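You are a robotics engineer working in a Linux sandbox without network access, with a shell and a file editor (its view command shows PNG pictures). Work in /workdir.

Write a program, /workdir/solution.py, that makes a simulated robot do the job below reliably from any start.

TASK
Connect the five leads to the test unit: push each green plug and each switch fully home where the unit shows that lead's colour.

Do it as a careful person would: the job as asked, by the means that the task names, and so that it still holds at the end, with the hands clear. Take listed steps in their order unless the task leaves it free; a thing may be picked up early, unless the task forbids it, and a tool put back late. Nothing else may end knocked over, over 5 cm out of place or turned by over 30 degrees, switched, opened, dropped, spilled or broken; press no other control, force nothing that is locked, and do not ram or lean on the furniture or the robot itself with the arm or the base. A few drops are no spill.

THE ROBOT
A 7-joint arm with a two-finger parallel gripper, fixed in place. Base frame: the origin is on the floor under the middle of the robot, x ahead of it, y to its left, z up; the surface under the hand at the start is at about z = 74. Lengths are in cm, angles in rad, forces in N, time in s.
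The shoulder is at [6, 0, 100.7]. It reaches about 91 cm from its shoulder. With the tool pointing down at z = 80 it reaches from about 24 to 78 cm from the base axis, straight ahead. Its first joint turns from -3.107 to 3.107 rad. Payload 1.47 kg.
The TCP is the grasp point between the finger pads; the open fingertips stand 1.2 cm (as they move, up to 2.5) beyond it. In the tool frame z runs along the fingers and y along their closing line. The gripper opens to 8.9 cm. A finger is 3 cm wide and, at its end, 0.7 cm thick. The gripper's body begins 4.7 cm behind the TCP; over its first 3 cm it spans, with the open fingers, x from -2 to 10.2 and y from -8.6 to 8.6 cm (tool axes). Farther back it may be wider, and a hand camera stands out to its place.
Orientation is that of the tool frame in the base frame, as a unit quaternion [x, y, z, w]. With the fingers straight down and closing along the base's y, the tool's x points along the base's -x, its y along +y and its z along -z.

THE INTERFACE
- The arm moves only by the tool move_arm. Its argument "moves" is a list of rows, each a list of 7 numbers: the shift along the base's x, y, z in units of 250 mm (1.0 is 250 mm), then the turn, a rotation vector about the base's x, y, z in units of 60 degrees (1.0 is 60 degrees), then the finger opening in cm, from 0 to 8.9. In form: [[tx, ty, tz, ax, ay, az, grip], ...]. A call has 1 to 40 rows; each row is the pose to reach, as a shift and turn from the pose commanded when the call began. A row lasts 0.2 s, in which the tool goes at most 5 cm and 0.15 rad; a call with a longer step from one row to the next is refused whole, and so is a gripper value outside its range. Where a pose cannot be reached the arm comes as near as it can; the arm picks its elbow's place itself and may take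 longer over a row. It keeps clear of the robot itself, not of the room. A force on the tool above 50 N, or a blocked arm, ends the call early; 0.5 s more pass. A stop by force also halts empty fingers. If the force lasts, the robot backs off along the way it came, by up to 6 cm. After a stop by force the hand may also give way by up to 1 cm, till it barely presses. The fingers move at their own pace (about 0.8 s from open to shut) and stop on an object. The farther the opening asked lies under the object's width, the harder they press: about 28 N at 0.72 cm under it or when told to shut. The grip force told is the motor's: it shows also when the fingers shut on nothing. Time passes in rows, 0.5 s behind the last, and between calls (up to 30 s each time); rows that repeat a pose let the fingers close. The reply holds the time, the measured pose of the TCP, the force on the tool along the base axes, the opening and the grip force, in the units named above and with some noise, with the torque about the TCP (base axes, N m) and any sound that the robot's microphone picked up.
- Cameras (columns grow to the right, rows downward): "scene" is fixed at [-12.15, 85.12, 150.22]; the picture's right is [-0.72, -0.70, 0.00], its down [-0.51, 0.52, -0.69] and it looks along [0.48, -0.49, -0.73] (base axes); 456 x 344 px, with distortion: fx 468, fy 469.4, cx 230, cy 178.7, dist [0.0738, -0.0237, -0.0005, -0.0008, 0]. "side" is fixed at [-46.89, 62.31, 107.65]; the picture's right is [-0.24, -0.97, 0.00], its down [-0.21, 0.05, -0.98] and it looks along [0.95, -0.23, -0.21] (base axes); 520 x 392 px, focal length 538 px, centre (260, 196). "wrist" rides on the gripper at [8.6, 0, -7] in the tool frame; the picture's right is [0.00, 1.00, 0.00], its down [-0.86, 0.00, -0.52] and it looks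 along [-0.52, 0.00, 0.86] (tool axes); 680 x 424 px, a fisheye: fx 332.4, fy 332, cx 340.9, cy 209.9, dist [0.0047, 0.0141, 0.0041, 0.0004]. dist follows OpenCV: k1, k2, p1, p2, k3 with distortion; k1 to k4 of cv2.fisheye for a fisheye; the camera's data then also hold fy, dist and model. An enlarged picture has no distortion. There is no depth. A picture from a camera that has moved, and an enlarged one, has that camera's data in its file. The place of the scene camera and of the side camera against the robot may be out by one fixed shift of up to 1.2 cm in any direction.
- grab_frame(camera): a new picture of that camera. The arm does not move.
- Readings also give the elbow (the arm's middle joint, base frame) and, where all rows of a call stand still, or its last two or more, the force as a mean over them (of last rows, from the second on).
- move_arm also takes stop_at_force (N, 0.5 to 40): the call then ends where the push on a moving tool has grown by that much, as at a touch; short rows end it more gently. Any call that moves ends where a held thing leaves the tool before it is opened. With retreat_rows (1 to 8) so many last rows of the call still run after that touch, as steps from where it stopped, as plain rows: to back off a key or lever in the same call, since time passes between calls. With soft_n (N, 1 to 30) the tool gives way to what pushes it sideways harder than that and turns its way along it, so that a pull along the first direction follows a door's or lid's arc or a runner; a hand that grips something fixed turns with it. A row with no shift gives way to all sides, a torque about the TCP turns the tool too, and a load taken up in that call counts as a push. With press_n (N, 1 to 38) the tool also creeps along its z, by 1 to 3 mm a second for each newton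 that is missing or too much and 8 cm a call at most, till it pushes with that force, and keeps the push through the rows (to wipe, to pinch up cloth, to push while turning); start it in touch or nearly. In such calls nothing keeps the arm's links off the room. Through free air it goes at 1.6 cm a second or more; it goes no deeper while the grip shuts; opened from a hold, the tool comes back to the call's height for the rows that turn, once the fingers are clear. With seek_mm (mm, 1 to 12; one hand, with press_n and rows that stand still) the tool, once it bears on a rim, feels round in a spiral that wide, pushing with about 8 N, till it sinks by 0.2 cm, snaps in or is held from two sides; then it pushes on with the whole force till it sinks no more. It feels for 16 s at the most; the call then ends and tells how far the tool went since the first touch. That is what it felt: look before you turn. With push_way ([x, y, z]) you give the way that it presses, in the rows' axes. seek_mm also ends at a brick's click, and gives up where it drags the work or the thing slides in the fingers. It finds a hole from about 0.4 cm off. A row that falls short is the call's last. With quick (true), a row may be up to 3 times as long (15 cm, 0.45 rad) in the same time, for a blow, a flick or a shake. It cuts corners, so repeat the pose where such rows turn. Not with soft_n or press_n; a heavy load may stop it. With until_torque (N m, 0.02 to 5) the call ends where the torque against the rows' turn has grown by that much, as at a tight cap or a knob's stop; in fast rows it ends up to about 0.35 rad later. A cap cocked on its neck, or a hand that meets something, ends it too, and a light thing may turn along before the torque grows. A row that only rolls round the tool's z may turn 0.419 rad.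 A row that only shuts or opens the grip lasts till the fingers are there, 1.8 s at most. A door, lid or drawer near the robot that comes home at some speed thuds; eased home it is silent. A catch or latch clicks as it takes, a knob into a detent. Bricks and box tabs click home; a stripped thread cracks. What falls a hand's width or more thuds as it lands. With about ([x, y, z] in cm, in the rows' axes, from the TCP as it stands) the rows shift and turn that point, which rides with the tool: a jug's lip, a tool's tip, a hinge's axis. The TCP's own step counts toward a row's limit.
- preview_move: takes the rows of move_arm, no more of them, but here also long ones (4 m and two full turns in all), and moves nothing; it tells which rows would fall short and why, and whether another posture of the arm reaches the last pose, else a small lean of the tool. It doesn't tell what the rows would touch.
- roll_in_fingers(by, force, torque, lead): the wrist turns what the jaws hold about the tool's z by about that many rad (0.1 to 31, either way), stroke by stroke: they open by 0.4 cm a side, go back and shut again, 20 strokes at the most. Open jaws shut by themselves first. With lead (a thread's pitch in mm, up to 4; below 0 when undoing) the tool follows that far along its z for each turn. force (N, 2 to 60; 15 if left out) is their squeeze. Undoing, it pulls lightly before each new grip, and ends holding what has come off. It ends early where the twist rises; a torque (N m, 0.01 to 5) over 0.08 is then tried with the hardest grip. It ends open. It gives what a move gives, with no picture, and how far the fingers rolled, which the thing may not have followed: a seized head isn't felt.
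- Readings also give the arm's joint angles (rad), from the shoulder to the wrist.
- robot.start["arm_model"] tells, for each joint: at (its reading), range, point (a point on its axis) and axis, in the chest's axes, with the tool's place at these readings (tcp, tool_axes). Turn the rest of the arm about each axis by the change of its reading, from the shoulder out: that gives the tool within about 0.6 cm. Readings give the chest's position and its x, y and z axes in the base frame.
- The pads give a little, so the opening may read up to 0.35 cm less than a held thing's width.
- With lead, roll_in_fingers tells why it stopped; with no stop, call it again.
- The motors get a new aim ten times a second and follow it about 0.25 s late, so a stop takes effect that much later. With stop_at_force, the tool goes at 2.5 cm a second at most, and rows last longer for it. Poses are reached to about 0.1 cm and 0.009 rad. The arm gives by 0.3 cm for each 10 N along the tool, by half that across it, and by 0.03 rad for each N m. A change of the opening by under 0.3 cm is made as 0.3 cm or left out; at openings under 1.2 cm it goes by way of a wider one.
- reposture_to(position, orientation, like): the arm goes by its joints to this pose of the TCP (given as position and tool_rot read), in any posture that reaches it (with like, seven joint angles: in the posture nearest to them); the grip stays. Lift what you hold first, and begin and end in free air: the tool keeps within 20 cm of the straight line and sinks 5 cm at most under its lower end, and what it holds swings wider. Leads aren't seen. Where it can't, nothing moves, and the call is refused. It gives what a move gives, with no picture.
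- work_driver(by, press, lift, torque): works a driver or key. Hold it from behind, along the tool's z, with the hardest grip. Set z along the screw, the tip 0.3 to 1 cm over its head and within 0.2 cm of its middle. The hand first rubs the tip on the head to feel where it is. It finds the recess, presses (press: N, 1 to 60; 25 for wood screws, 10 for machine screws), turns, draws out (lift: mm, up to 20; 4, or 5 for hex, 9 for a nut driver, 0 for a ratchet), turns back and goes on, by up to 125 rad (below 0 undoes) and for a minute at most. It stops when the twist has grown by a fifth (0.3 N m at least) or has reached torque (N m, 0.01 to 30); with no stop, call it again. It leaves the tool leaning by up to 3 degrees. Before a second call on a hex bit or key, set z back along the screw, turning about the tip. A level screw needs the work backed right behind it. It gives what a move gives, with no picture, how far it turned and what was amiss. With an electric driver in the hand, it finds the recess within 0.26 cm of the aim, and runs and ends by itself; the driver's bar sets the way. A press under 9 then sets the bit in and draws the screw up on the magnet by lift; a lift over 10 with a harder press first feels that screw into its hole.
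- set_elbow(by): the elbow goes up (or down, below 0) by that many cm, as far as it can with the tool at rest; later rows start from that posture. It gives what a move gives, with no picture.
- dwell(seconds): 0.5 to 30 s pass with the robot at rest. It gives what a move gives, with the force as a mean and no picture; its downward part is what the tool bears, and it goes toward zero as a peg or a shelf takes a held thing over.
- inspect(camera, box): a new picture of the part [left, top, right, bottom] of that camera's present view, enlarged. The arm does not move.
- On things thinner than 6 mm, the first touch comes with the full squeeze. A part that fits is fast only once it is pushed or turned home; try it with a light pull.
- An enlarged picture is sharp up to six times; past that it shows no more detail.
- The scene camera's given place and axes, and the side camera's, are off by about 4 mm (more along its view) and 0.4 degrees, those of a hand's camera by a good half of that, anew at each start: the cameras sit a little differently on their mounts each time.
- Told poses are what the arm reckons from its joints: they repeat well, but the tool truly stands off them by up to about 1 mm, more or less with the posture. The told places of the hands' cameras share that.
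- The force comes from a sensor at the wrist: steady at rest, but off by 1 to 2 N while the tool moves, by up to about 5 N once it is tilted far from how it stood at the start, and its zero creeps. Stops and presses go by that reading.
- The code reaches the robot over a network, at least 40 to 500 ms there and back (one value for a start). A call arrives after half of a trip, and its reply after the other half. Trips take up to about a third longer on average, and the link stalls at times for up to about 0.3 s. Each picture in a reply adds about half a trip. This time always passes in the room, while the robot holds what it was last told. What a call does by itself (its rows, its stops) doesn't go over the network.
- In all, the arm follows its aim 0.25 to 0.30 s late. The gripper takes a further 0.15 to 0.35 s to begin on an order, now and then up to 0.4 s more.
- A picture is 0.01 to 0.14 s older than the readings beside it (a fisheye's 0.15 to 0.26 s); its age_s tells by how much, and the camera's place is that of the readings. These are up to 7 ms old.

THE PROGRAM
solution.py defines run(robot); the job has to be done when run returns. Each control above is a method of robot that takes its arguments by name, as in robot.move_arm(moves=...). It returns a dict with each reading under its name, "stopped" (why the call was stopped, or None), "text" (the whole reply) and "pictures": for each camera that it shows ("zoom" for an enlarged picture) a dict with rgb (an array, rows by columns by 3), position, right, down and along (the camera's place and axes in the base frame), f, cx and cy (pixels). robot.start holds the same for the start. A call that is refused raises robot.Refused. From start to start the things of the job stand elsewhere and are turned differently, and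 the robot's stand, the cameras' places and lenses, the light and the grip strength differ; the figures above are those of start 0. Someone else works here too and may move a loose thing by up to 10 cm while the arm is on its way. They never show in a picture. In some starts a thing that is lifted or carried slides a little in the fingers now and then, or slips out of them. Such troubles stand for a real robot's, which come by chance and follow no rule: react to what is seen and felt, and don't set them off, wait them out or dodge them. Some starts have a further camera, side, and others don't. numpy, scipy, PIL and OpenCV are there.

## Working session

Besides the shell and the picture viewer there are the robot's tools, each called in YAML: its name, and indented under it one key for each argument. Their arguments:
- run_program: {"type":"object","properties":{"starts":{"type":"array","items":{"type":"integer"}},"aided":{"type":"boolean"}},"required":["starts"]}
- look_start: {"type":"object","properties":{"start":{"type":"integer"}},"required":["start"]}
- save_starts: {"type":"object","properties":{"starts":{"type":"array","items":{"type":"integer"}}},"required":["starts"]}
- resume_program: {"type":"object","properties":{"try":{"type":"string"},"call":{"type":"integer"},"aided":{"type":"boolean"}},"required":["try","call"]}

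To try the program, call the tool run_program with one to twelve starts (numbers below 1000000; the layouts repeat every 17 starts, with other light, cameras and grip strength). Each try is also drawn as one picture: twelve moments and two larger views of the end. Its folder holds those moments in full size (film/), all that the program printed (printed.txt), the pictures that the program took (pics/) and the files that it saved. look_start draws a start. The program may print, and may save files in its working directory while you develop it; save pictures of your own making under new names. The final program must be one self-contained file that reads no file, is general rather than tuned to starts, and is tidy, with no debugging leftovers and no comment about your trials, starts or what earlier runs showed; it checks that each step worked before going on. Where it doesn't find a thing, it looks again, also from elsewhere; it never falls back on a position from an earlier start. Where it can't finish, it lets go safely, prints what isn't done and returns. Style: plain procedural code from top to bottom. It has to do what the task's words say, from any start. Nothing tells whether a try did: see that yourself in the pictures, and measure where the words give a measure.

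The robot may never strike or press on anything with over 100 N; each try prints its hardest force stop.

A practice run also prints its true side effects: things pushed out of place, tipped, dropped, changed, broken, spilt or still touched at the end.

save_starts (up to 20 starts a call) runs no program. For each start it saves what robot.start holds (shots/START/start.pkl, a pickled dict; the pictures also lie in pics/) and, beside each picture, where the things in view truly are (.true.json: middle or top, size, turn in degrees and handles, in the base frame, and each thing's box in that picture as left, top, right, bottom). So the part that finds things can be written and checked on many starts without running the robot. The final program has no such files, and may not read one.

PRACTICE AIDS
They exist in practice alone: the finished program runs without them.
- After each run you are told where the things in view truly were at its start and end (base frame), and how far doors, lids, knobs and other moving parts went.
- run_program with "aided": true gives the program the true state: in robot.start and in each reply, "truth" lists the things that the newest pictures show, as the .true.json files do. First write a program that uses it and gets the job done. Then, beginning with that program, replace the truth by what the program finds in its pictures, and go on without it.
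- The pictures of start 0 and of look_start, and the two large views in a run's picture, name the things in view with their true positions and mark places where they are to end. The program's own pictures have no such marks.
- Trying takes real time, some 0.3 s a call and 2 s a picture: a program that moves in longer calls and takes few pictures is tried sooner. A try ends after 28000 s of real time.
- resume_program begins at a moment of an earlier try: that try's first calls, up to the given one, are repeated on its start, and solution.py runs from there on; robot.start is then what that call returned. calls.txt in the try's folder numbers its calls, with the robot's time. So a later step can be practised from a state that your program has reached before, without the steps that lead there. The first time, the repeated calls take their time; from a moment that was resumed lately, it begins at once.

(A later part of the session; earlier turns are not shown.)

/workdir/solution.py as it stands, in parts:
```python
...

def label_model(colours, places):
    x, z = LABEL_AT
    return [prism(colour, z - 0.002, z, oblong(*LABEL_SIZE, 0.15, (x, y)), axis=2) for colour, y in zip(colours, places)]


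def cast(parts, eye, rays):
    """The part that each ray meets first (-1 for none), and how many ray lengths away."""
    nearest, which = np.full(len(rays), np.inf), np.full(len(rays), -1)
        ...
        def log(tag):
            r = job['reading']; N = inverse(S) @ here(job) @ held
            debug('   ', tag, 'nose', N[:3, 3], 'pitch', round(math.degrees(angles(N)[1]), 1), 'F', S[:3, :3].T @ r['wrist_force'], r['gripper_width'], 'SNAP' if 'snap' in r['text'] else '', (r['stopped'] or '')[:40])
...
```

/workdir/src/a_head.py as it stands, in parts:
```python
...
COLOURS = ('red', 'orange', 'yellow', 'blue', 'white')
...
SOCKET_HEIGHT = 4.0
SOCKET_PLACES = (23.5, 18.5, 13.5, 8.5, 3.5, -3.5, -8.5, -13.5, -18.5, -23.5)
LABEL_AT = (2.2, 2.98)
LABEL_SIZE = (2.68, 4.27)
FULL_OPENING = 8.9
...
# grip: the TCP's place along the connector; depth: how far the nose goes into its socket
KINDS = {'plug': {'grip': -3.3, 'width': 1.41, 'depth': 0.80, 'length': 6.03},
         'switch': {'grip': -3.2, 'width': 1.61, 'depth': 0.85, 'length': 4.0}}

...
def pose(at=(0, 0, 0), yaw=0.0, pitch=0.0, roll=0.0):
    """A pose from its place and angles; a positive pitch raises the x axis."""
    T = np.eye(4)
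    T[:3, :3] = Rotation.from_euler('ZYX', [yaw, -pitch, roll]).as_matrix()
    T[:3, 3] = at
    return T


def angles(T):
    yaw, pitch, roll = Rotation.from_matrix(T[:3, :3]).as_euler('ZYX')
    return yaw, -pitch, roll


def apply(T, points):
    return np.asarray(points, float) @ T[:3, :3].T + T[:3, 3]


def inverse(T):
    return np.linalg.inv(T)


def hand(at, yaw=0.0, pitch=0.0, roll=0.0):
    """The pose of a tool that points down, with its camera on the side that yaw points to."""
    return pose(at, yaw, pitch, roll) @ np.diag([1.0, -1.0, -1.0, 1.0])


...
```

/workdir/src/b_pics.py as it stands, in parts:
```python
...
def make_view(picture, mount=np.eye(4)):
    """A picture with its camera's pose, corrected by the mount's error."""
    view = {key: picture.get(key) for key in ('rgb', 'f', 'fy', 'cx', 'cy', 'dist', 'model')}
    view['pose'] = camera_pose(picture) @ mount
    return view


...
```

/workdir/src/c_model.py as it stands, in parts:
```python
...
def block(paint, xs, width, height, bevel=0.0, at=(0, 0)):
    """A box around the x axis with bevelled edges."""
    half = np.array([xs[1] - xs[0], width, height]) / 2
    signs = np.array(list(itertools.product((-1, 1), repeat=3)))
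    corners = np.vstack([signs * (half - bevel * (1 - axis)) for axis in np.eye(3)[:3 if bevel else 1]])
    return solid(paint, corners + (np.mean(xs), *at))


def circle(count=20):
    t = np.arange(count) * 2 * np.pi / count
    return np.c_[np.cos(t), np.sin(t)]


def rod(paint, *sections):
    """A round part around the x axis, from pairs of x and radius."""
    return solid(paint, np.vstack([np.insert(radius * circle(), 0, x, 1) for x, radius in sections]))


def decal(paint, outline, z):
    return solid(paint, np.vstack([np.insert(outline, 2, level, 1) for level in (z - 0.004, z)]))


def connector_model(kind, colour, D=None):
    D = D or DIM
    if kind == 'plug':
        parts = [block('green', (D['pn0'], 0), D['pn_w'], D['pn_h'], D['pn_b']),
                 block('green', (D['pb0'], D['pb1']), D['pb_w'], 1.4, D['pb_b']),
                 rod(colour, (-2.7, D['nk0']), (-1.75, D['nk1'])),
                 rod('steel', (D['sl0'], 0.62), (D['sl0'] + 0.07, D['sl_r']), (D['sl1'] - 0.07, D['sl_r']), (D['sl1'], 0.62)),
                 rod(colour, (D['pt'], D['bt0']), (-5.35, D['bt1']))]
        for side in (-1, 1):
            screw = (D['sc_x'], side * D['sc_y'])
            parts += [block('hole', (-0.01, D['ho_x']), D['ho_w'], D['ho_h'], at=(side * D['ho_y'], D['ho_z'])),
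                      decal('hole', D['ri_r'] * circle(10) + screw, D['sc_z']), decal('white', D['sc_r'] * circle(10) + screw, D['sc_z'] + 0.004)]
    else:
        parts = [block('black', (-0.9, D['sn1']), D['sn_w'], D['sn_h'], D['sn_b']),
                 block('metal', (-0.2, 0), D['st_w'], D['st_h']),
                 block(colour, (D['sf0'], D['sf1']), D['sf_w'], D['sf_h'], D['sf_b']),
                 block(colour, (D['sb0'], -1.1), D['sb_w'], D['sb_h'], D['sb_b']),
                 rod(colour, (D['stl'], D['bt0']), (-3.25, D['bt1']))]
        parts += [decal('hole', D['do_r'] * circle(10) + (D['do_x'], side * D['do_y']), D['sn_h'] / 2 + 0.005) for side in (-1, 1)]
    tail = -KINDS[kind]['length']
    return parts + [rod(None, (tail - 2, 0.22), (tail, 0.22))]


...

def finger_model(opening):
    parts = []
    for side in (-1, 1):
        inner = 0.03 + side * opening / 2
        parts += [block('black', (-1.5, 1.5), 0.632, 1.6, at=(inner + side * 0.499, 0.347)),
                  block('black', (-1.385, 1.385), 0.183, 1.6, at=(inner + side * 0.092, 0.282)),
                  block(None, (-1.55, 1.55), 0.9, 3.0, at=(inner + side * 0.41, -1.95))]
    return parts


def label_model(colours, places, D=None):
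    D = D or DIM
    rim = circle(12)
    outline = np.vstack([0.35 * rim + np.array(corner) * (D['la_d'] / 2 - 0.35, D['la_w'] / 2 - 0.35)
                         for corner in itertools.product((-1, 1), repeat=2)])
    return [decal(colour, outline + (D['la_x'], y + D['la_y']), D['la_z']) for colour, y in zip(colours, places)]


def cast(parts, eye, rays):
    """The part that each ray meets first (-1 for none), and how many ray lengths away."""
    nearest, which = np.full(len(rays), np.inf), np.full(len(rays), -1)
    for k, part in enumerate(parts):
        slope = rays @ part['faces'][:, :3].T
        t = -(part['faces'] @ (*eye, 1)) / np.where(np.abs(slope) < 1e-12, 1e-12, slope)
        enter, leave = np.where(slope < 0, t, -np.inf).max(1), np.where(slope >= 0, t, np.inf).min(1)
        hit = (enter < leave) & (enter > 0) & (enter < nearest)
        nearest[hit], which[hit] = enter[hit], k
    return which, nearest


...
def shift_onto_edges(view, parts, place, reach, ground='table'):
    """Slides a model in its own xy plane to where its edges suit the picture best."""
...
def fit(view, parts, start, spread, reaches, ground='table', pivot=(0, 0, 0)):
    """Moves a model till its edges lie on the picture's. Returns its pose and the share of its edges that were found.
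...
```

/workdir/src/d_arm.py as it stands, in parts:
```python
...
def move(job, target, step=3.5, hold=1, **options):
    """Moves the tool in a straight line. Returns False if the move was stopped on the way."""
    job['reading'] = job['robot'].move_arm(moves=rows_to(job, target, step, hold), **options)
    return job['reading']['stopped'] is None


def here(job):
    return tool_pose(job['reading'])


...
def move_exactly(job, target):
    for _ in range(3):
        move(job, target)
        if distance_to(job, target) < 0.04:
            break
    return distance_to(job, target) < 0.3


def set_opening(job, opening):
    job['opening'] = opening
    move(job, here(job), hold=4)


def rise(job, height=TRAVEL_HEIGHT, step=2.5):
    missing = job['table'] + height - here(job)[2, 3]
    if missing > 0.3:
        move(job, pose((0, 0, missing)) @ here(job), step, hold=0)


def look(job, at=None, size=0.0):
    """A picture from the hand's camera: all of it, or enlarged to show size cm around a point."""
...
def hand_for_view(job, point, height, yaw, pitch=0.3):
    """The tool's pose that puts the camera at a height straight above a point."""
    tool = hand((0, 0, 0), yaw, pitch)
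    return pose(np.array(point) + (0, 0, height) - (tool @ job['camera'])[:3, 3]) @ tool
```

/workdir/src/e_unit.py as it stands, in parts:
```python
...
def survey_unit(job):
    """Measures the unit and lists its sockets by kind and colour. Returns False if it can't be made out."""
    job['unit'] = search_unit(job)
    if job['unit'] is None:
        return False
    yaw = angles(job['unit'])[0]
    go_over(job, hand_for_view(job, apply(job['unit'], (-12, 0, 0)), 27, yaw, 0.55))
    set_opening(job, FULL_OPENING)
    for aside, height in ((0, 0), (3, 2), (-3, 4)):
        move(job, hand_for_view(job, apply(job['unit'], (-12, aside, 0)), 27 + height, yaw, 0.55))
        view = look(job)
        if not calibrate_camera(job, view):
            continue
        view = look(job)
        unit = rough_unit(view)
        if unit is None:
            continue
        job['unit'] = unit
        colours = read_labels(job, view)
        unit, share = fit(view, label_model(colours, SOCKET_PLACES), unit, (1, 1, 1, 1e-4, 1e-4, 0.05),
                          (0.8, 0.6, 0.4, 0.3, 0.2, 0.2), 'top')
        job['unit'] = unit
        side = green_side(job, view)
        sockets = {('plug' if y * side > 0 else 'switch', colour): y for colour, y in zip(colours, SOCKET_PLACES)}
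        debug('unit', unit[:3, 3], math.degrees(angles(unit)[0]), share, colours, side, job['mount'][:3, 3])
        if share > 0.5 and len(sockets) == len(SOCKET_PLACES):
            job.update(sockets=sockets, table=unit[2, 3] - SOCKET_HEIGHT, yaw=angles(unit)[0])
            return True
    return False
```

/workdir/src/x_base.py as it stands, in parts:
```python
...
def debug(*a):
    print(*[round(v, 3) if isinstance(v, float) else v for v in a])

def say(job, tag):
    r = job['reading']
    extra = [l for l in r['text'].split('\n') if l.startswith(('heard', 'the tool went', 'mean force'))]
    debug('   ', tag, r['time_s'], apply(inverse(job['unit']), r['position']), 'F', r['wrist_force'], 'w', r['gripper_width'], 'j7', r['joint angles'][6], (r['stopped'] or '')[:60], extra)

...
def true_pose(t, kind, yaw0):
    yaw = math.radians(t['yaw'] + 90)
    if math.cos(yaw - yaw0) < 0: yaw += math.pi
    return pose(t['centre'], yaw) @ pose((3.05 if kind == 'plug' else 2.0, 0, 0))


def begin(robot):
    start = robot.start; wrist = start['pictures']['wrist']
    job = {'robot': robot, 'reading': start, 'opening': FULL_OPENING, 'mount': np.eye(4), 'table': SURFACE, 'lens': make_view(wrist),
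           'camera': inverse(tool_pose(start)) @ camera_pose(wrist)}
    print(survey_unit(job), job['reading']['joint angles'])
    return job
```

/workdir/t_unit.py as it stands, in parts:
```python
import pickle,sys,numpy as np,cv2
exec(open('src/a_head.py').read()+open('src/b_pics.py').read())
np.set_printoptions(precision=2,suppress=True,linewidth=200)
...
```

```bash
cd /workdir && python3 - <<'E'
s=open('src/c_model.py').read()
open('src/c_param.py','w').write(s)
a=s.index('def connector_model'); b=s.index('def finger_model')
new='''def connector_model(kind, colour, sleeve='steel'):
    if kind == 'plug':
        parts = [block('green', (-0.9, 0), 1.012, 0.919, 0.074),
                 block('green', (-1.892, -0.798), 1.2, 1.4, 0.046),
                 rod(colour, (-2.7, 0.38), (-1.75, 0.425)),
                 rod(sleeve, (-5.536, 0.62), (-5.466, 0.686), (-2.758, 0.686), (-2.688, 0.62)),
                 rod(sleeve and colour, (-6.076, 0.259), (-5.35, 0.466))]
        for side in (-1, 1):
            screw = (-1.343, side * 0.26)
            parts += [block('hole', (-0.01, 0.005), 0.261, 0.327, at=(side * 0.262, -0.055)),
                      decal('hole', 0.195 * circle(10) + screw, 0.712),
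                      decal('white', 0.137 * circle(10) + screw, 0.716)]
    else:
        parts = [block('black', (-0.9, -0.063), 2.056, 0.659, 0.051),
                 block('metal', (-0.2, 0), 1.729, 0.41),
                 block(colour, (-1.534, -0.828), 2.394, 0.984, 0.078),
                 block(colour, (-3.416, -1.1), 1.589, 0.963, 0.158),
                 rod(colour, (-4.035, 0.259), (-3.25, 0.466))]
        parts += [decal('hole', 0.119 * circle(10) + (-0.611, side * 0.479), 0.335) for side in (-1, 1)]
    tail = -KINDS[kind]['length']
    return parts + [rod(None, (tail - 2, 0.22), (tail, 0.22))]


'''
s=s[:a]+new+s[b:]
a=s.index('def label_model'); b=s.index('def cast(')
new='''def label_model(colours, places):
    outline = np.vstack([0.35 * circle(12) + np.multiply(corner, np.array(LABEL_SIZE) / 2 - 0.35)
                         for corner in itertools.product((-1, 1), repeat=2)])
    return [decal(colour, outline + (LABEL_AT[0], y), LABEL_AT[1]) for colour, y in zip(colours, places)]


'''
s=s[:a]+new+s[b:]
open('src/c_model.py','w').write(s)
s=open('src/a_head.py').read()
s=s.replace("LABEL_AT = (2.2, 2.98)","LABEL_AT = (2.18, 2.99)").replace("LABEL_SIZE = (2.68, 4.27)","LABEL_SIZE = (2.678, 4.273)").replace("'length': 6.03","'length': 6.08").replace("'length': 4.0","'length': 4.04").replace("'grip': -3.3","'grip': -3.6").replace("'grip': -3.2","'grip': -3.25")
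open('src/a_head.py','w').write(s)
s=open('src/e_unit.py').read()
s=s.replace("job.update(sockets=sockets,","job.update(sockets=sockets, labels=label_model(colours, SOCKET_PLACES),")
s=s.replace("27, yaw, 0.55)","26, yaw, 0.4)").replace("27 + height, yaw, 0.55)","26 + height, yaw, 0.4)").replace("(-12, 0, 0)","(-7, 0, 0)").replace("(-12, aside, 0)","(-7, aside, 0)")
open('src/e_unit.py','w').write(s)
E
cat > src/x_run2.py <<'E'
def heard_snap(job):
    return 'snap' in job['reading']['text']

def measure_held(job, kind, colour, held):
    guess = here(job) @ held
    view = look(job, apply(guess, (-1.5, 0, 0)), 2.6)
    parts = connector_model(kind, colour, None)
    best = (guess, 0.0)
    for pitch in (0, 0.2, -0.2):
        start = guess @ pose((-3, 0, 0), pitch=pitch) @ pose((3, 0, 0))
        start = shift_onto_edges(view, parts, start, 1.0)
        found = fit(view, parts, start, (0.3, 0.2, 0.2, 0.1, 0.1, 0.03), (0.3, 0.2, 0.15, 0.1, 0.06, 0.05), pivot=(-3, 0, 0))
        if found[1] > best[1] + 0.03:
            best = found
    debug('    held', best[1], apply(inverse(guess), best[0][:3, 3]), np.degrees(angles(inverse(guess) @ best[0])))
    return inverse(here(job)) @ best[0], best[1]

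def measure_socket(job, y):
    view = look(job)
    near = [label for label, place in zip(job['labels'], SOCKET_PLACES) if abs(place - y) < 8]
    unit, share = fit(view, near, job['unit'], (0.3, 0.3, 0.3, 0.003, 0.002, 0.003), (0.4, 0.3, 0.2, 0.1, 0.1), 'top', (0, y, 0))
    S = job['unit'] @ pose((0, y, 0)); S2 = unit @ pose((0, y, 0))
    debug('    label', share, apply(inverse(S), S2[:3, 3]), np.degrees(angles(inverse(S) @ S2)))
    return pose(S2[:3, 3], job['yaw']) if share > 0.5 else S

def push_home(job, S, held):
    axes = S[:3, :3]; zero = np.array(job['reading']['wrist_force']); snapped = False; first = None
    line = apply(inverse(S), here(job)[:3, 3]); log = []
    for k in range(22):
        force = axes.T @ (job['reading']['wrist_force'] - zero)
        off = apply(inverse(S), here(job)[:3, 3]) - line
        nose = apply(inverse(S), (here(job) @ held)[:3, 3])
        log.append('(%.2f %.2f %.2f|%.0f %.0f %.0f%s)' % (*nose, *force, ' S' if heard_snap(job) else ''))
        if first is None and force[0] < -2: first = nose[0]
        if snapped or force[0] < -40 or (force[0] < -20 and nose[0] - first < 0.06): break
        snapped = heard_snap(job)
        give = np.clip(off + force / 50, -0.2, 0.2) - off
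        move(job, pose(axes @ (0.22, give[1], give[2])) @ here(job))
    debug('    push', *log)
    for k in range(3):
        force = job['reading']['wrist_force'] - zero
        if np.linalg.norm(force) < 2: break
        move(job, pose(force / 26) @ here(job))
    return snapped

def connect(job, kind, colour, truth):
    K = KINDS[kind]; parts = connector_model(kind, colour)
    t = truth[f'{colour} lead {kind}']; C = true_pose(t, kind, job['yaw'])
    debug(kind, colour, apply(inverse(job['unit']), C[:3, 3]), math.degrees(angles(C)[0] - job['yaw']), t['tilt'], t['foot_top_z'])
    yaw = angles(C)[0]; mid = apply(C, (-K['length'] / 2 - 1, 0, 0))
    job['opening'] = FULL_OPENING
    move(job, hand_for_view(job, mid, 19.5, yaw))
    view = look(job, mid, 7.0); job['out'].append(('close', kind, colour, C, view))
    F = shift_onto_edges(view, parts, C, 0.6)
    F, share = fit(view, parts, F, (.5, .5, .1, .1, .05, .1), (.4, .3, .2, .1, .06, .06), pivot=(-3, 0, 0))
    debug('    fit', share, apply(inverse(C), F[:3, 3]), np.degrees(angles(inverse(C) @ F)))
    if share > 0.5: C = F
    yaw = angles(C)[0]
    g = apply(C, (K['grip'], 0, 0))
    target = hand((g[0], g[1], job['table'] + 0.6), yaw, 0.06) @ pose((0, -job['centre'], -2.12))
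    job['opening'] = 2.6
    move(job, pose((0, 0, 7)) @ target)
    move_exactly(job, pose((0, 0, 2.2)) @ target)
    move(job, target, 0.4, stop_at_force=4); say(job, 'down')
    set_opening(job, 0.0); say(job, 'grip')
    held = inverse(here(job)) @ C
    rise(job, 11)
    y = job['sockets'][kind, colour]
    S = job['unit'] @ pose((0, y, 0))
    T = S @ pose((-2, 0, 3)) @ inverse(held)
    move(job, pose((0, 0, job['table'] + 11 - T[2, 3])) @ T, 2.0); say(job, 'carried')
    for dy, dz in ((0, 0), (0, -0.15), (0, 0.15), (0, -0.3)):
        move(job, S @ pose((-2, 0, 3)) @ inverse(held))
        found, share = measure_held(job, kind, colour, held)
        if share < 0.4: break
        held = found; job['centre'] = apply(held, (K['grip'], 0, 0))[1]
        S = measure_socket(job, y); job['table'] = S[2, 3] - SOCKET_HEIGHT
        move(job, S @ pose((-1.0, dy, dz)) @ inverse(held))
        move_exactly(job, S @ pose((-0.35, dy, dz)) @ inverse(held))
        if push_home(job, S, held): break
        move(job, S @ pose((-1.5, 0, 0)) @ inverse(held), 0.5)
    set_opening(job, 2.8)
    rise(job)

def mosaic(job):
    rise(job); job['opening'] = FULL_OPENING; truth = {}; views = []
    side = 1 if apply(inverse(job['unit']), here(job)[:3, 3])[1] > 0 else -1
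    for y in (19, 0, -19):
        move(job, hand_for_view(job, apply(job['unit'], (-9, side * y, -4)), 26, job['yaw']), hold=2)
        r = job['robot'].grab_frame(camera='wrist'); truth.update({t['name']: t for t in r['truth']}); views.append(make_view(r['pictures']['wrist'], job['mount']))
    job['out'].append(('mosaic', views, truth))
    return truth

ORDER = 'Op Os Rp Bp Bs Rs Ws Wp Yp Ys'
def run(robot):
    job = begin(robot); job['out'] = []; job['centre'] = 0.0
    for w in ORDER.split():
        colour = [c for c in COLOURS if c[0] == w[0].lower()][0]; kind = 'plug' if w[1] == 'p' else 'switch'
        truth = mosaic(job)
        if f'{colour} lead {kind}' not in truth: print('not seen', w); continue
        connect(job, kind, colour, truth)
    truth = mosaic(job)
    for o in job['out']:
        if o[0] == 'close': o[-1].pop('features', None)
    pickle.dump((job['unit'], job['sockets'], job['out']), open('out.pkl', 'wb'))
    print('END', [(n[0] + n.split()[-1][0], *apply(inverse(job['unit']), t['centre']).round(1).tolist()) for n, t in truth.items() if ' lead ' in n])
E
cat src/a_head.py src/b_pics.py src/c_model.py src/d_arm.py src/e_unit.py src/x_base.py src/x_run2.py > solution.py; python3 -c "import solution"
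```

```text
(no output)
```

run_program:
  starts: [2,6]
  aided: true

```text
start 2: the program ran to its end; ended at 442 s after 339 calls; force stops 0; side effects: none; picture: runs/012_start2/film.png
truly, at the start (base frame, cm): white test lead middle [11.9, 48.7, 74.3]; white lead plug middle [21.4, 56.7, 74.7], turned -62.0 degrees; white lead switch middle [24.7, 52.8, 74.5], turned -62.0 degrees; red test lead middle [30.5, 46.6, 74.3]; red lead plug middle [33.0, 58.8, 74.7], turned -24.0 degrees; red lead switch middle [38.1, 57.8, 74.5], turned -24.0 degrees; orange test lead middle [33.1, 35.8, 74.3]; orange lead plug middle [37.5, 47.4, 74.7], turned -33.0 degrees; orange lead switch middle [42.3, 45.6, 74.5], turned -33.0 degrees; blue test lead middle [41.1, 27.0, 74.3]; blue lead plug middle [44.9, 38.8, 74.7], turned -30.0 degrees; blue lead switch middle [49.8, 37.3, 74.5], turned -30.0 degrees; yellow test lead middle [48.9, 19.1, 74.3]; yellow lead plug middle [53.7, 30.6, 74.7], turned -35.0 degrees; yellow lead switch middle [58.4, 28.7, 74.5], turned -35.0 degrees
truly, at the end (base frame, cm): white test lead middle [39.7, 42.3, 76.0]; white lead plug middle [39.8, 57.5, 78.0], turned -45.0 degrees; white lead switch middle [56.1, 42.7, 78.0], turned -46.0 degrees; red test lead middle [34.6, 50.6, 76.2]; red lead plug middle [29.2, 68.1, 78.0], turned -45.0 degrees; red lead switch middle [52.6, 46.2, 78.0], turned -46.0 degrees; orange test lead middle [45.5, 38.0, 75.9]; orange lead plug middle [43.4, 54.0, 78.0], turned -45.0 degrees; orange lead switch middle [63.2, 35.6, 78.0], turned -45.0 degrees; blue test lead middle [35.1, 48.7, 75.2]; blue lead plug middle [32.8, 64.6, 78.0], turned -45.0 degrees; blue lead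 switch middle [53.4, 44.2, 74.5], turned -97.0 degrees; yellow test lead middle [37.7, 42.0, 75.3]; yellow lead plug middle [36.3, 61.0, 78.0], turned -45.0 degrees; yellow lead switch middle [54.8, 31.0, 74.5], turned -105.0 degrees; yellow tray middle [17.0, 77.1, 75.2], turned -45.0 degrees
0.05|-0 -0 0) (0.04 -0.04 0.05|-1 -0 1) (0.10 -0.04 0.07|-4 0 2) (0.17 -0.03 0.04|-7 -0 3) (0.22 -0.03 0.03|-13 0 4) (0.30 -0.05 0.07|-15 0 4) (0.34 -0.04 0.06|-20 0 6) (0.35 -0.03 0.05|-22 0 5) (0.68 -0.02 -0.01|-20 0 4) (0.82 -0.05 0.01|-20 0 1 S) (0.82 -0.05 -0.01|-26 0 4)
plug white [-14.85  22.46  -3.31] 81.94 90 [74.0, 75.4]
    fit 0.991 [-0.03 -0.13 -0.01] [-0.49 -0.17 -0.21]
    down 330.0 [-15.55  18.78  -1.33] F [-0.1, 0.3, 0.5] w 2.56 j7 -0.559  []
    grip 332.4 [-15.55  18.82  -1.3 ] F [-0.2, 0.0, 0.4] w 1.4 j7 -0.557  ['mean force: [-0.26, 0.04, 0.42]']
    carried 337.1 [-5.69  8.8   6.92] F [-0.4, 0.3, 0.3] w 1.44 j7 0.506  []
    held 1.0 [ 0.11  0.13 -0.05] [ 0.26 -0.13 -0.19]
    label 1.0 [ 0.03 -0.02 -0.06] [-0.01 -0.01 -0.01]
    push (-0.26 -0.04 -0.10|0 0 0) (-0.10 0.02 -0.11|0 0 -0) (0.03 -0.01 -0.06|-2 -0 1) (0.14 -0.00 -0.07|-6 -1 2) (0.25 -0.01 -0.06|-9 -1 3) (0.31 0.00 -0.06|-12 -1 3) (0.37 0.03 -0.08|-14 -2 4) (0.58 -0.01 -0.06|-13 -1 2) (0.76 -0.00 -0.07|-14 -1 2 S) (0.78 -0.01 -0.07|-19 -2 4)
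plug yellow [ -8.63 -19.64  -3.31] 9.94 90 [74.0, 75.4]
    fit 0.792 [ 0.11 -0.08  0.01] [ 0.41 -0.03 -0.04]
    down 376.8 [-12.22 -20.24  -1.2 ] F [1.1, 1.2, 2.5] w 2.59 j7 -0.291  []
    grip 379.1 [-12.2  -20.22  -1.19] F [0.6, 0.4, 3.6] w 1.44 j7 -0.29  ['mean force: [0.62, 0.51, 3.29]']
    carried 385.1 [-5.74 13.62  6.95] F [-0.3, 0.0, 0.1] w 1.4 j7 0.487  []
    held 1.0 [ 0.02 -0.04 -0.05] [-0.32 -1.26  4.83]
    label 1.0 [ 0.03 -0.04 -0.05] [-0.03 -0.    0.09]
    push (-0.34 -0.07 -0.02|0 0 0) (-0.12 -0.06 -0.02|0 0 0) (0.05 -0.01 -0.02|-3 1 1) (0.16 0.02 -0.03|-6 0 2) (0.24 0.00 -0.03|-8 -1 2) (0.34 -0.01 -0.03|-11 -1 3) (0.66 0.01 -0.03|-9 -0 2 S) (0.77 0.01 -0.03|-10 -0 1)
switch yellow [ -9.64 -22.85  -3.51] -62.06 90 [74.0, 75.0]
    fit 0.992 [0.2  0.01 0.04] [0.04 0.06 0.09]
    down 423.8 [-10.94 -19.95  -0.64] F [-0.2, 0.0, 0.9] w 2.56 j7 0.942 stopped in row 6: the force on the tool changed by as much a []
    grip 425.9 [-10.93 -19.98  -0.56] F [-0.5, -0.9, 2.8] w 0.0 j7 0.942  ['mean force: [-0.47, -0.67, 2.43]']
    carried 429.9 [ -5.31 -18.25   6.92] F [-0.2, -0.1, 0.5] w 0.0 j7 -0.066  []
    held 0.067 [ 0.13 -1.    0.01] [ 0.52  0.53 -1.24]
END [('wp', -2.4, 8.7, -0.0), ('ws', -1.4, -13.3, -0.0), ('rp', -2.4, 23.7, -0.0), ('rs', -1.4, -8.4, -0.0), ('op', -2.3, 3.7, -0.0), ('os', -1.4, -23.4, -0.0), ('bp', -2.3, 18.6, -0.0), ('bs', -2.2, -10.3, -3.5), ('yp', -2.4, 13.6, -0.0), ('ys', -10.6, -20.7, -3.5)]

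start 6: the program ran to its end; ended at 394 s after 330 calls; force stops 0; side effects: none; picture: runs/012_start6/film.png
truly, at the start (base frame, cm): white test lead middle [31.7, 23.2, 74.3]; white lead plug middle [44.1, 24.2, 74.7], turned -97.0 degrees; white lead switch middle [44.5, 19.1, 74.5], turned -97.0 degrees; red test lead middle [37.2, 14.1, 74.3]; red lead plug middle [49.5, 12.4, 74.7], turned -110.0 degrees; red lead switch middle [48.8, 7.3, 74.5], turned -110.0 degrees; orange test lead middle [33.5, 1.9, 74.3]; orange lead plug middle [45.9, 2.5, 74.7], turned -99.0 degrees; orange lead switch middle [46.2, -2.6, 74.5], turned -99.0 degrees; blue test lead middle [34.4, -14.5, 74.3]; blue lead plug middle [45.3, -8.4, 74.7], turned -73.0 degrees; blue lead switch middle [47.8, -12.9, 74.5], turned -73.0 degrees; yellow test lead middle [34.7, -24.5, 74.3]; yellow lead plug middle [46.9, -21.6, 74.7], turned -89.0 degrees; yellow lead switch middle [48.0, -26.6, 74.5], turned -89.0 degrees
truly, at the end (base frame, cm): white test lead middle [40.1, 10.3, 74.4]; white lead plug middle [52.9, 8.1, 74.7], turned -94.0 degrees; white lead switch middle [47.7, 21.6, 74.5], turned -34.0 degrees; red test lead middle [45.2, 6.3, 76.6]; red lead plug middle [53.8, 22.4, 78.1], turned -87.0 degrees; red lead switch middle [54.9, -9.5, 78.0], turned -90.0 degrees; orange test lead middle [43.6, 1.0, 75.8]; orange lead plug middle [53.8, 2.5, 78.0], turned -90.0 degrees; orange lead switch middle [54.4, 3.7, 75.1], turned -86.0 degrees; blue test lead middle [44.1, 4.7, 75.0]; blue lead plug middle [53.8, 17.5, 78.0], turned -90.0 degrees; blue lead switch middle [54.3, -10.5, 74.5], turned -139.0 degrees; yellow test lead middle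 [40.0, -21.9, 75.2]; yellow lead plug middle [48.0, -21.4, 74.7], turned -110.0 degrees; yellow lead switch middle [54.9, -19.5, 78.0], turned -90.0 degrees; yellow tray middle [51.5, 37.5, 75.2], turned -90.0 degrees
   fit 0.977 [ 0.1  -0.19  0.05] [-0.4   0.07  0.13]
    down 281.9 [-12.69  25.48  -0.59] F [-0.2, 0.1, 0.6] w 2.59 j7 1.152 stopped in row 6: the force on the tool changed by as much a []
    grip 284.1 [-12.69  25.47  -0.59] F [0.1, 0.1, 0.1] w 1.21 j7 1.15  ['mean force: [0.11, 0.06, 0.21]']
    carried 288.3 [-5.68  8.68  6.85] F [0.1, 0.2, -0.4] w 1.21 j7 0.339  []
    held 0.996 [-0.02 -0.03 -0.08] [-0.13  0.35  0.87]
    label 1.0 [-0.04 -0.05 -0.07] [0.06 0.   0.1 ]
    push (-0.37 0.03 -0.04|0 0 0) (-0.15 -0.01 -0.06|-0 -0 0) (0.03 0.01 0.07|-0 -0 0) (0.24 0.07 0.06|-0 0 0) (0.47 0.03 0.04|-0 0 0) (0.67 -0.03 0.04|-0 -0 1) (0.88 0.03 0.02|-0 -0 0) (1.11 0.05 0.05|-0 -0 0) (1.36 0.01 0.06|-0 0 0) (1.55 0.08 0.08|-0 -0 0) (1.80 0.04 0.08|-0 0 1) (1.96 0.07 0.09|-1 -0 1) (1.95 0.07 0.08|-4 0 0) (1.95 0.07 0.07|-8 -1 3) (1.95 0.07 0.07|-13 -1 5) (1.94 0.07 0.04|-20 -1 8) (1.95 0.03 0.03|-22 -2 9)
    held 0.151 [-0.31  0.06  0.67] [ 0.13 13.05  1.36]
plug yellow [ -6.25 -20.41  -3.35] 1.024 90 [74.0, 75.4]
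    fit 0.956 [ 0.04 -0.21  0.06] [0.28 0.15 0.1 ]
    down 334.1 [ -9.77 -20.56  -0.39] F [1.0, -0.4, 1.1] w 2.59 j7 -0.524 stopped in row 6: the force on the tool changed by as much a []
    grip 337.1 [ -9.85 -20.56  -0.17] F [-0.7, 0.0, 5.1] w 0.29 j7 -0.515  ['mean force: [-0.31, 0.0, 4.57]']
    carried 342.8 [-5.83 13.78  6.96] F [-0.1, -0.1, -0.2] w 0.29 j7 0.368  ['heard: pop']
    held 0.137 [-0.79 -0.49  0.02] [-0.03  0.2  -0.24]
switch yellow [ -6.2  -25.4   -3.55] 2.024 90 [74.0, 75.0]
    fit 0.979 [ 0.15 -0.19  0.06] [-0.48 -0.28 -0.06]
    down 362.6 [ -9.52 -25.44  -1.34] F [-0.2, 0.0, -0.1] w 2.56 j7 -0.897  []
    grip 364.8 [ -9.52 -25.44  -1.33] F [0.0, 0.2, 0.0] w 1.6 j7 -0.888  ['mean force: [-0.1, 0.17, 0.01]']
    carried 368.1 [ -5.38 -18.29   6.93] F [0.0, 0.0, -0.2] w 1.6 j7 -0.541  []
    held 0.912 [-0.06  0.03 -0.11] [-0.07  0.57  0.19]
    label 1.0 [-0.06 -0.06 -0.06] [ 0.06 -0.    0.04]
    push (-0.35 0.01 -0.01|0 0 0) (-0.14 0.03 0.01|0 -0 -0) (0.03 0.02 -0.02|-2 0 0) (0.15 -0.00 -0.03|-4 -0 2) (0.20 0.02 -0.02|-5 -0 0) (0.29 -0.02 -0.01|-10 1 2) (0.34 -0.03 -0.04|-14 1 4) (0.48 -0.02 -0.04|-12 0 2) (0.76 -0.03 -0.06|-10 0 1 S) (0.83 -0.03 -0.02|-15 1 2)
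END [('wp', -3.3, 9.2, -3.3), ('ws', -8.5, 22.7, -3.5), ('rp', -2.4, 23.5, 0.0), ('rs', -1.3, -8.4, -0.0), ('op', -2.4, 3.6, -0.0), ('os', -1.8, 4.8, -2.9), ('bp', -2.4, 18.6, -0.0), ('bs', -1.9, -9.4, -3.5), ('yp', -8.2, -20.3, -3.3), ('ys', -1.3, -18.4, -0.0)]
```

```bash
cd /workdir; ls; wc -l src/*; cat src/a_head.py src/b_pics.py
```

```text
ba.pkl
ba.py
ba2.py
dev.py
dims.pkl
fing.py
fitlib.py
lib0.py
mont.py
pics
runs
shots
solution.py
src
start0
t_cal.py
t_cal2.py
t_h.py
t_unit.py
tmp
top.py
tri.py
util.py
   75 src/a_head.py
   53 src/b_pics.py
  166 src/c_model.py
  175 src/c_param.py
   63 src/d_arm.py
  154 src/e_unit.py
   76 src/x_aided.py
   28 src/x_base.py
   62 src/x_ins.py
  106 src/x_run2.py
  958 total
"""Connect the five leads to the test unit.

Lengths are in cm. A pose is a 4 x 4 matrix. A connector's frame has its origin at the tip of the nose, x pointing
the way it is pushed and z up. The unit's frame has its origin midway between the sockets' mouths, x pointing into
the unit, y to the left and z up. The hand works with its camera on the side of the connector's nose.
"""
import itertools
import math

import cv2
import numpy as np
from scipy.spatial import ConvexHull
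from scipy.spatial.transform import Rotation

COLOURS = ('red', 'orange', 'yellow', 'blue', 'white')
PAINT = {'red': (168, 56, 60), 'orange': (222, 110, 43), 'yellow': (205, 170, 45), 'blue': (52, 88, 174),
         'white': (206, 204, 196), 'green': (80, 165, 42), 'black': (48, 48, 48), 'hole': (20, 20, 20),
         'steel': (72, 70, 80), 'metal': (135, 130, 120), 'table': (105, 112, 112), 'top': (88, 98, 112)}

SURFACE = 74.0
SOCKET_HEIGHT = 4.0
SOCKET_PLACES = (23.5, 18.5, 13.5, 8.5, 3.5, -3.5, -8.5, -13.5, -18.5, -23.5)
LABEL_AT = (2.18, 2.99)
LABEL_SIZE = (2.678, 4.273)
FULL_OPENING = 8.9
WORK_OPENING = 3.0
FINGER_REACH = 2.55
TRAVEL_HEIGHT = 11.0

# grip: the TCP's place along the connector; depth: how far the nose goes into its socket
KINDS = {'plug': {'grip': -3.6, 'width': 1.41, 'depth': 0.80, 'length': 6.08},
         'switch': {'grip': -3.25, 'width': 1.61, 'depth': 0.85, 'length': 4.04}}


# Poses

def pose(at=(0, 0, 0), yaw=0.0, pitch=0.0, roll=0.0):
    """A pose from its place and angles; a positive pitch raises the x axis."""
    T = np.eye(4)
    T[:3, :3] = Rotation.from_euler('ZYX', [yaw, -pitch, roll]).as_matrix()
    T[:3, 3] = at
    return T


def angles(T):
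    yaw, pitch, roll = Rotation.from_matrix(T[:3, :3]).as_euler('ZYX')
    return yaw, -pitch, roll


def apply(T, points):
    return np.asarray(points, float) @ T[:3, :3].T + T[:3, 3]


def inverse(T):
    return np.linalg.inv(T)


def hand(at, yaw=0.0, pitch=0.0, roll=0.0):
    """The pose of a tool that points down, with its camera on the side that yaw points to."""
    return pose(at, yaw, pitch, roll) @ np.diag([1.0, -1.0, -1.0, 1.0])


def tool_pose(reading):
    T = np.eye(4)
    T[:3, :3] = Rotation.from_quat(reading['tool_rot']).as_matrix()
    T[:3, 3] = reading['position']
    return T


def camera_pose(picture):
    T = np.eye(4)
    T[:3] = np.array([picture[key] for key in ('right', 'down', 'along', 'position')], float).T
    return T


# Pictures

def make_view(picture, mount=np.eye(4)):
    """A picture with its camera's pose, corrected by the mount's error."""
    view = {key: picture.get(key) for key in ('rgb', 'f', 'fy', 'cx', 'cy', 'dist', 'model')}
    view['pose'] = camera_pose(picture) @ mount
    return view


def project(view, points):
    x, y, z = np.moveaxis(apply(inverse(view['pose']), points), -1, 0)
    k = view['dist']
    if view['model'] == 'fisheye':
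        r = np.hypot(x, y) + 1e-12
        t = np.minimum(np.arctan2(r, z), 1.6)
        s = t * (1 + k[0] * t ** 2 + k[1] * t ** 4 + k[2] * t ** 6 + k[3] * t ** 8) / r
        a, b = x * s, y * s
    else:
        a, b = x / np.maximum(z, 1e-3), y / np.maximum(z, 1e-3)
        if k is not None:
            r2 = np.minimum(a * a + b * b, 1.0)
            s = 1 + k[0] * r2 + k[1] * r2 * r2
            a, b = a * s, b * s
    return np.stack([view['f'] * a + view['cx'], (view['fy'] or view['f']) * b + view['cy']], -1)


def in_picture(view, pixels, margin=2):
    height, width = view['rgb'].shape[:2]
    return ((pixels > margin) & (pixels < [width - 1 - margin, height - 1 - margin])).all(-1)


def sample(image, pixels):
    pixels = np.clip(pixels, -1e4, 1e4).astype(np.float32)
    return cv2.remap(image, pixels[..., 0], pixels[..., 1], cv2.INTER_LINEAR, borderMode=cv2.BORDER_REPLICATE)


def grid(xs, ys, z, step):
    x, y = np.meshgrid(np.arange(*xs, step), np.arange(*ys, step), indexing='ij')
    return np.stack([x, y, np.full(x.shape, float(z))], -1)


def features(rgb):
    """Brightness and two measures of hue that don't depend on it."""
    r, g, b = np.moveaxis(np.asarray(rgb, np.float32), -1, 0)
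    peak = np.maximum(np.maximum(r, g), b) + 20
    return np.stack([0.45 * np.log(peak / 130), (r - g) / peak, ((r + g) / 2 - b) / peak], -1)


def balance(rgb, ground):
    """Scales the colours so that the given ground colour becomes that of the table."""
    return np.asarray(rgb, np.float32) * np.float32(np.array(PAINT['table']) / np.maximum(ground, 10))
```

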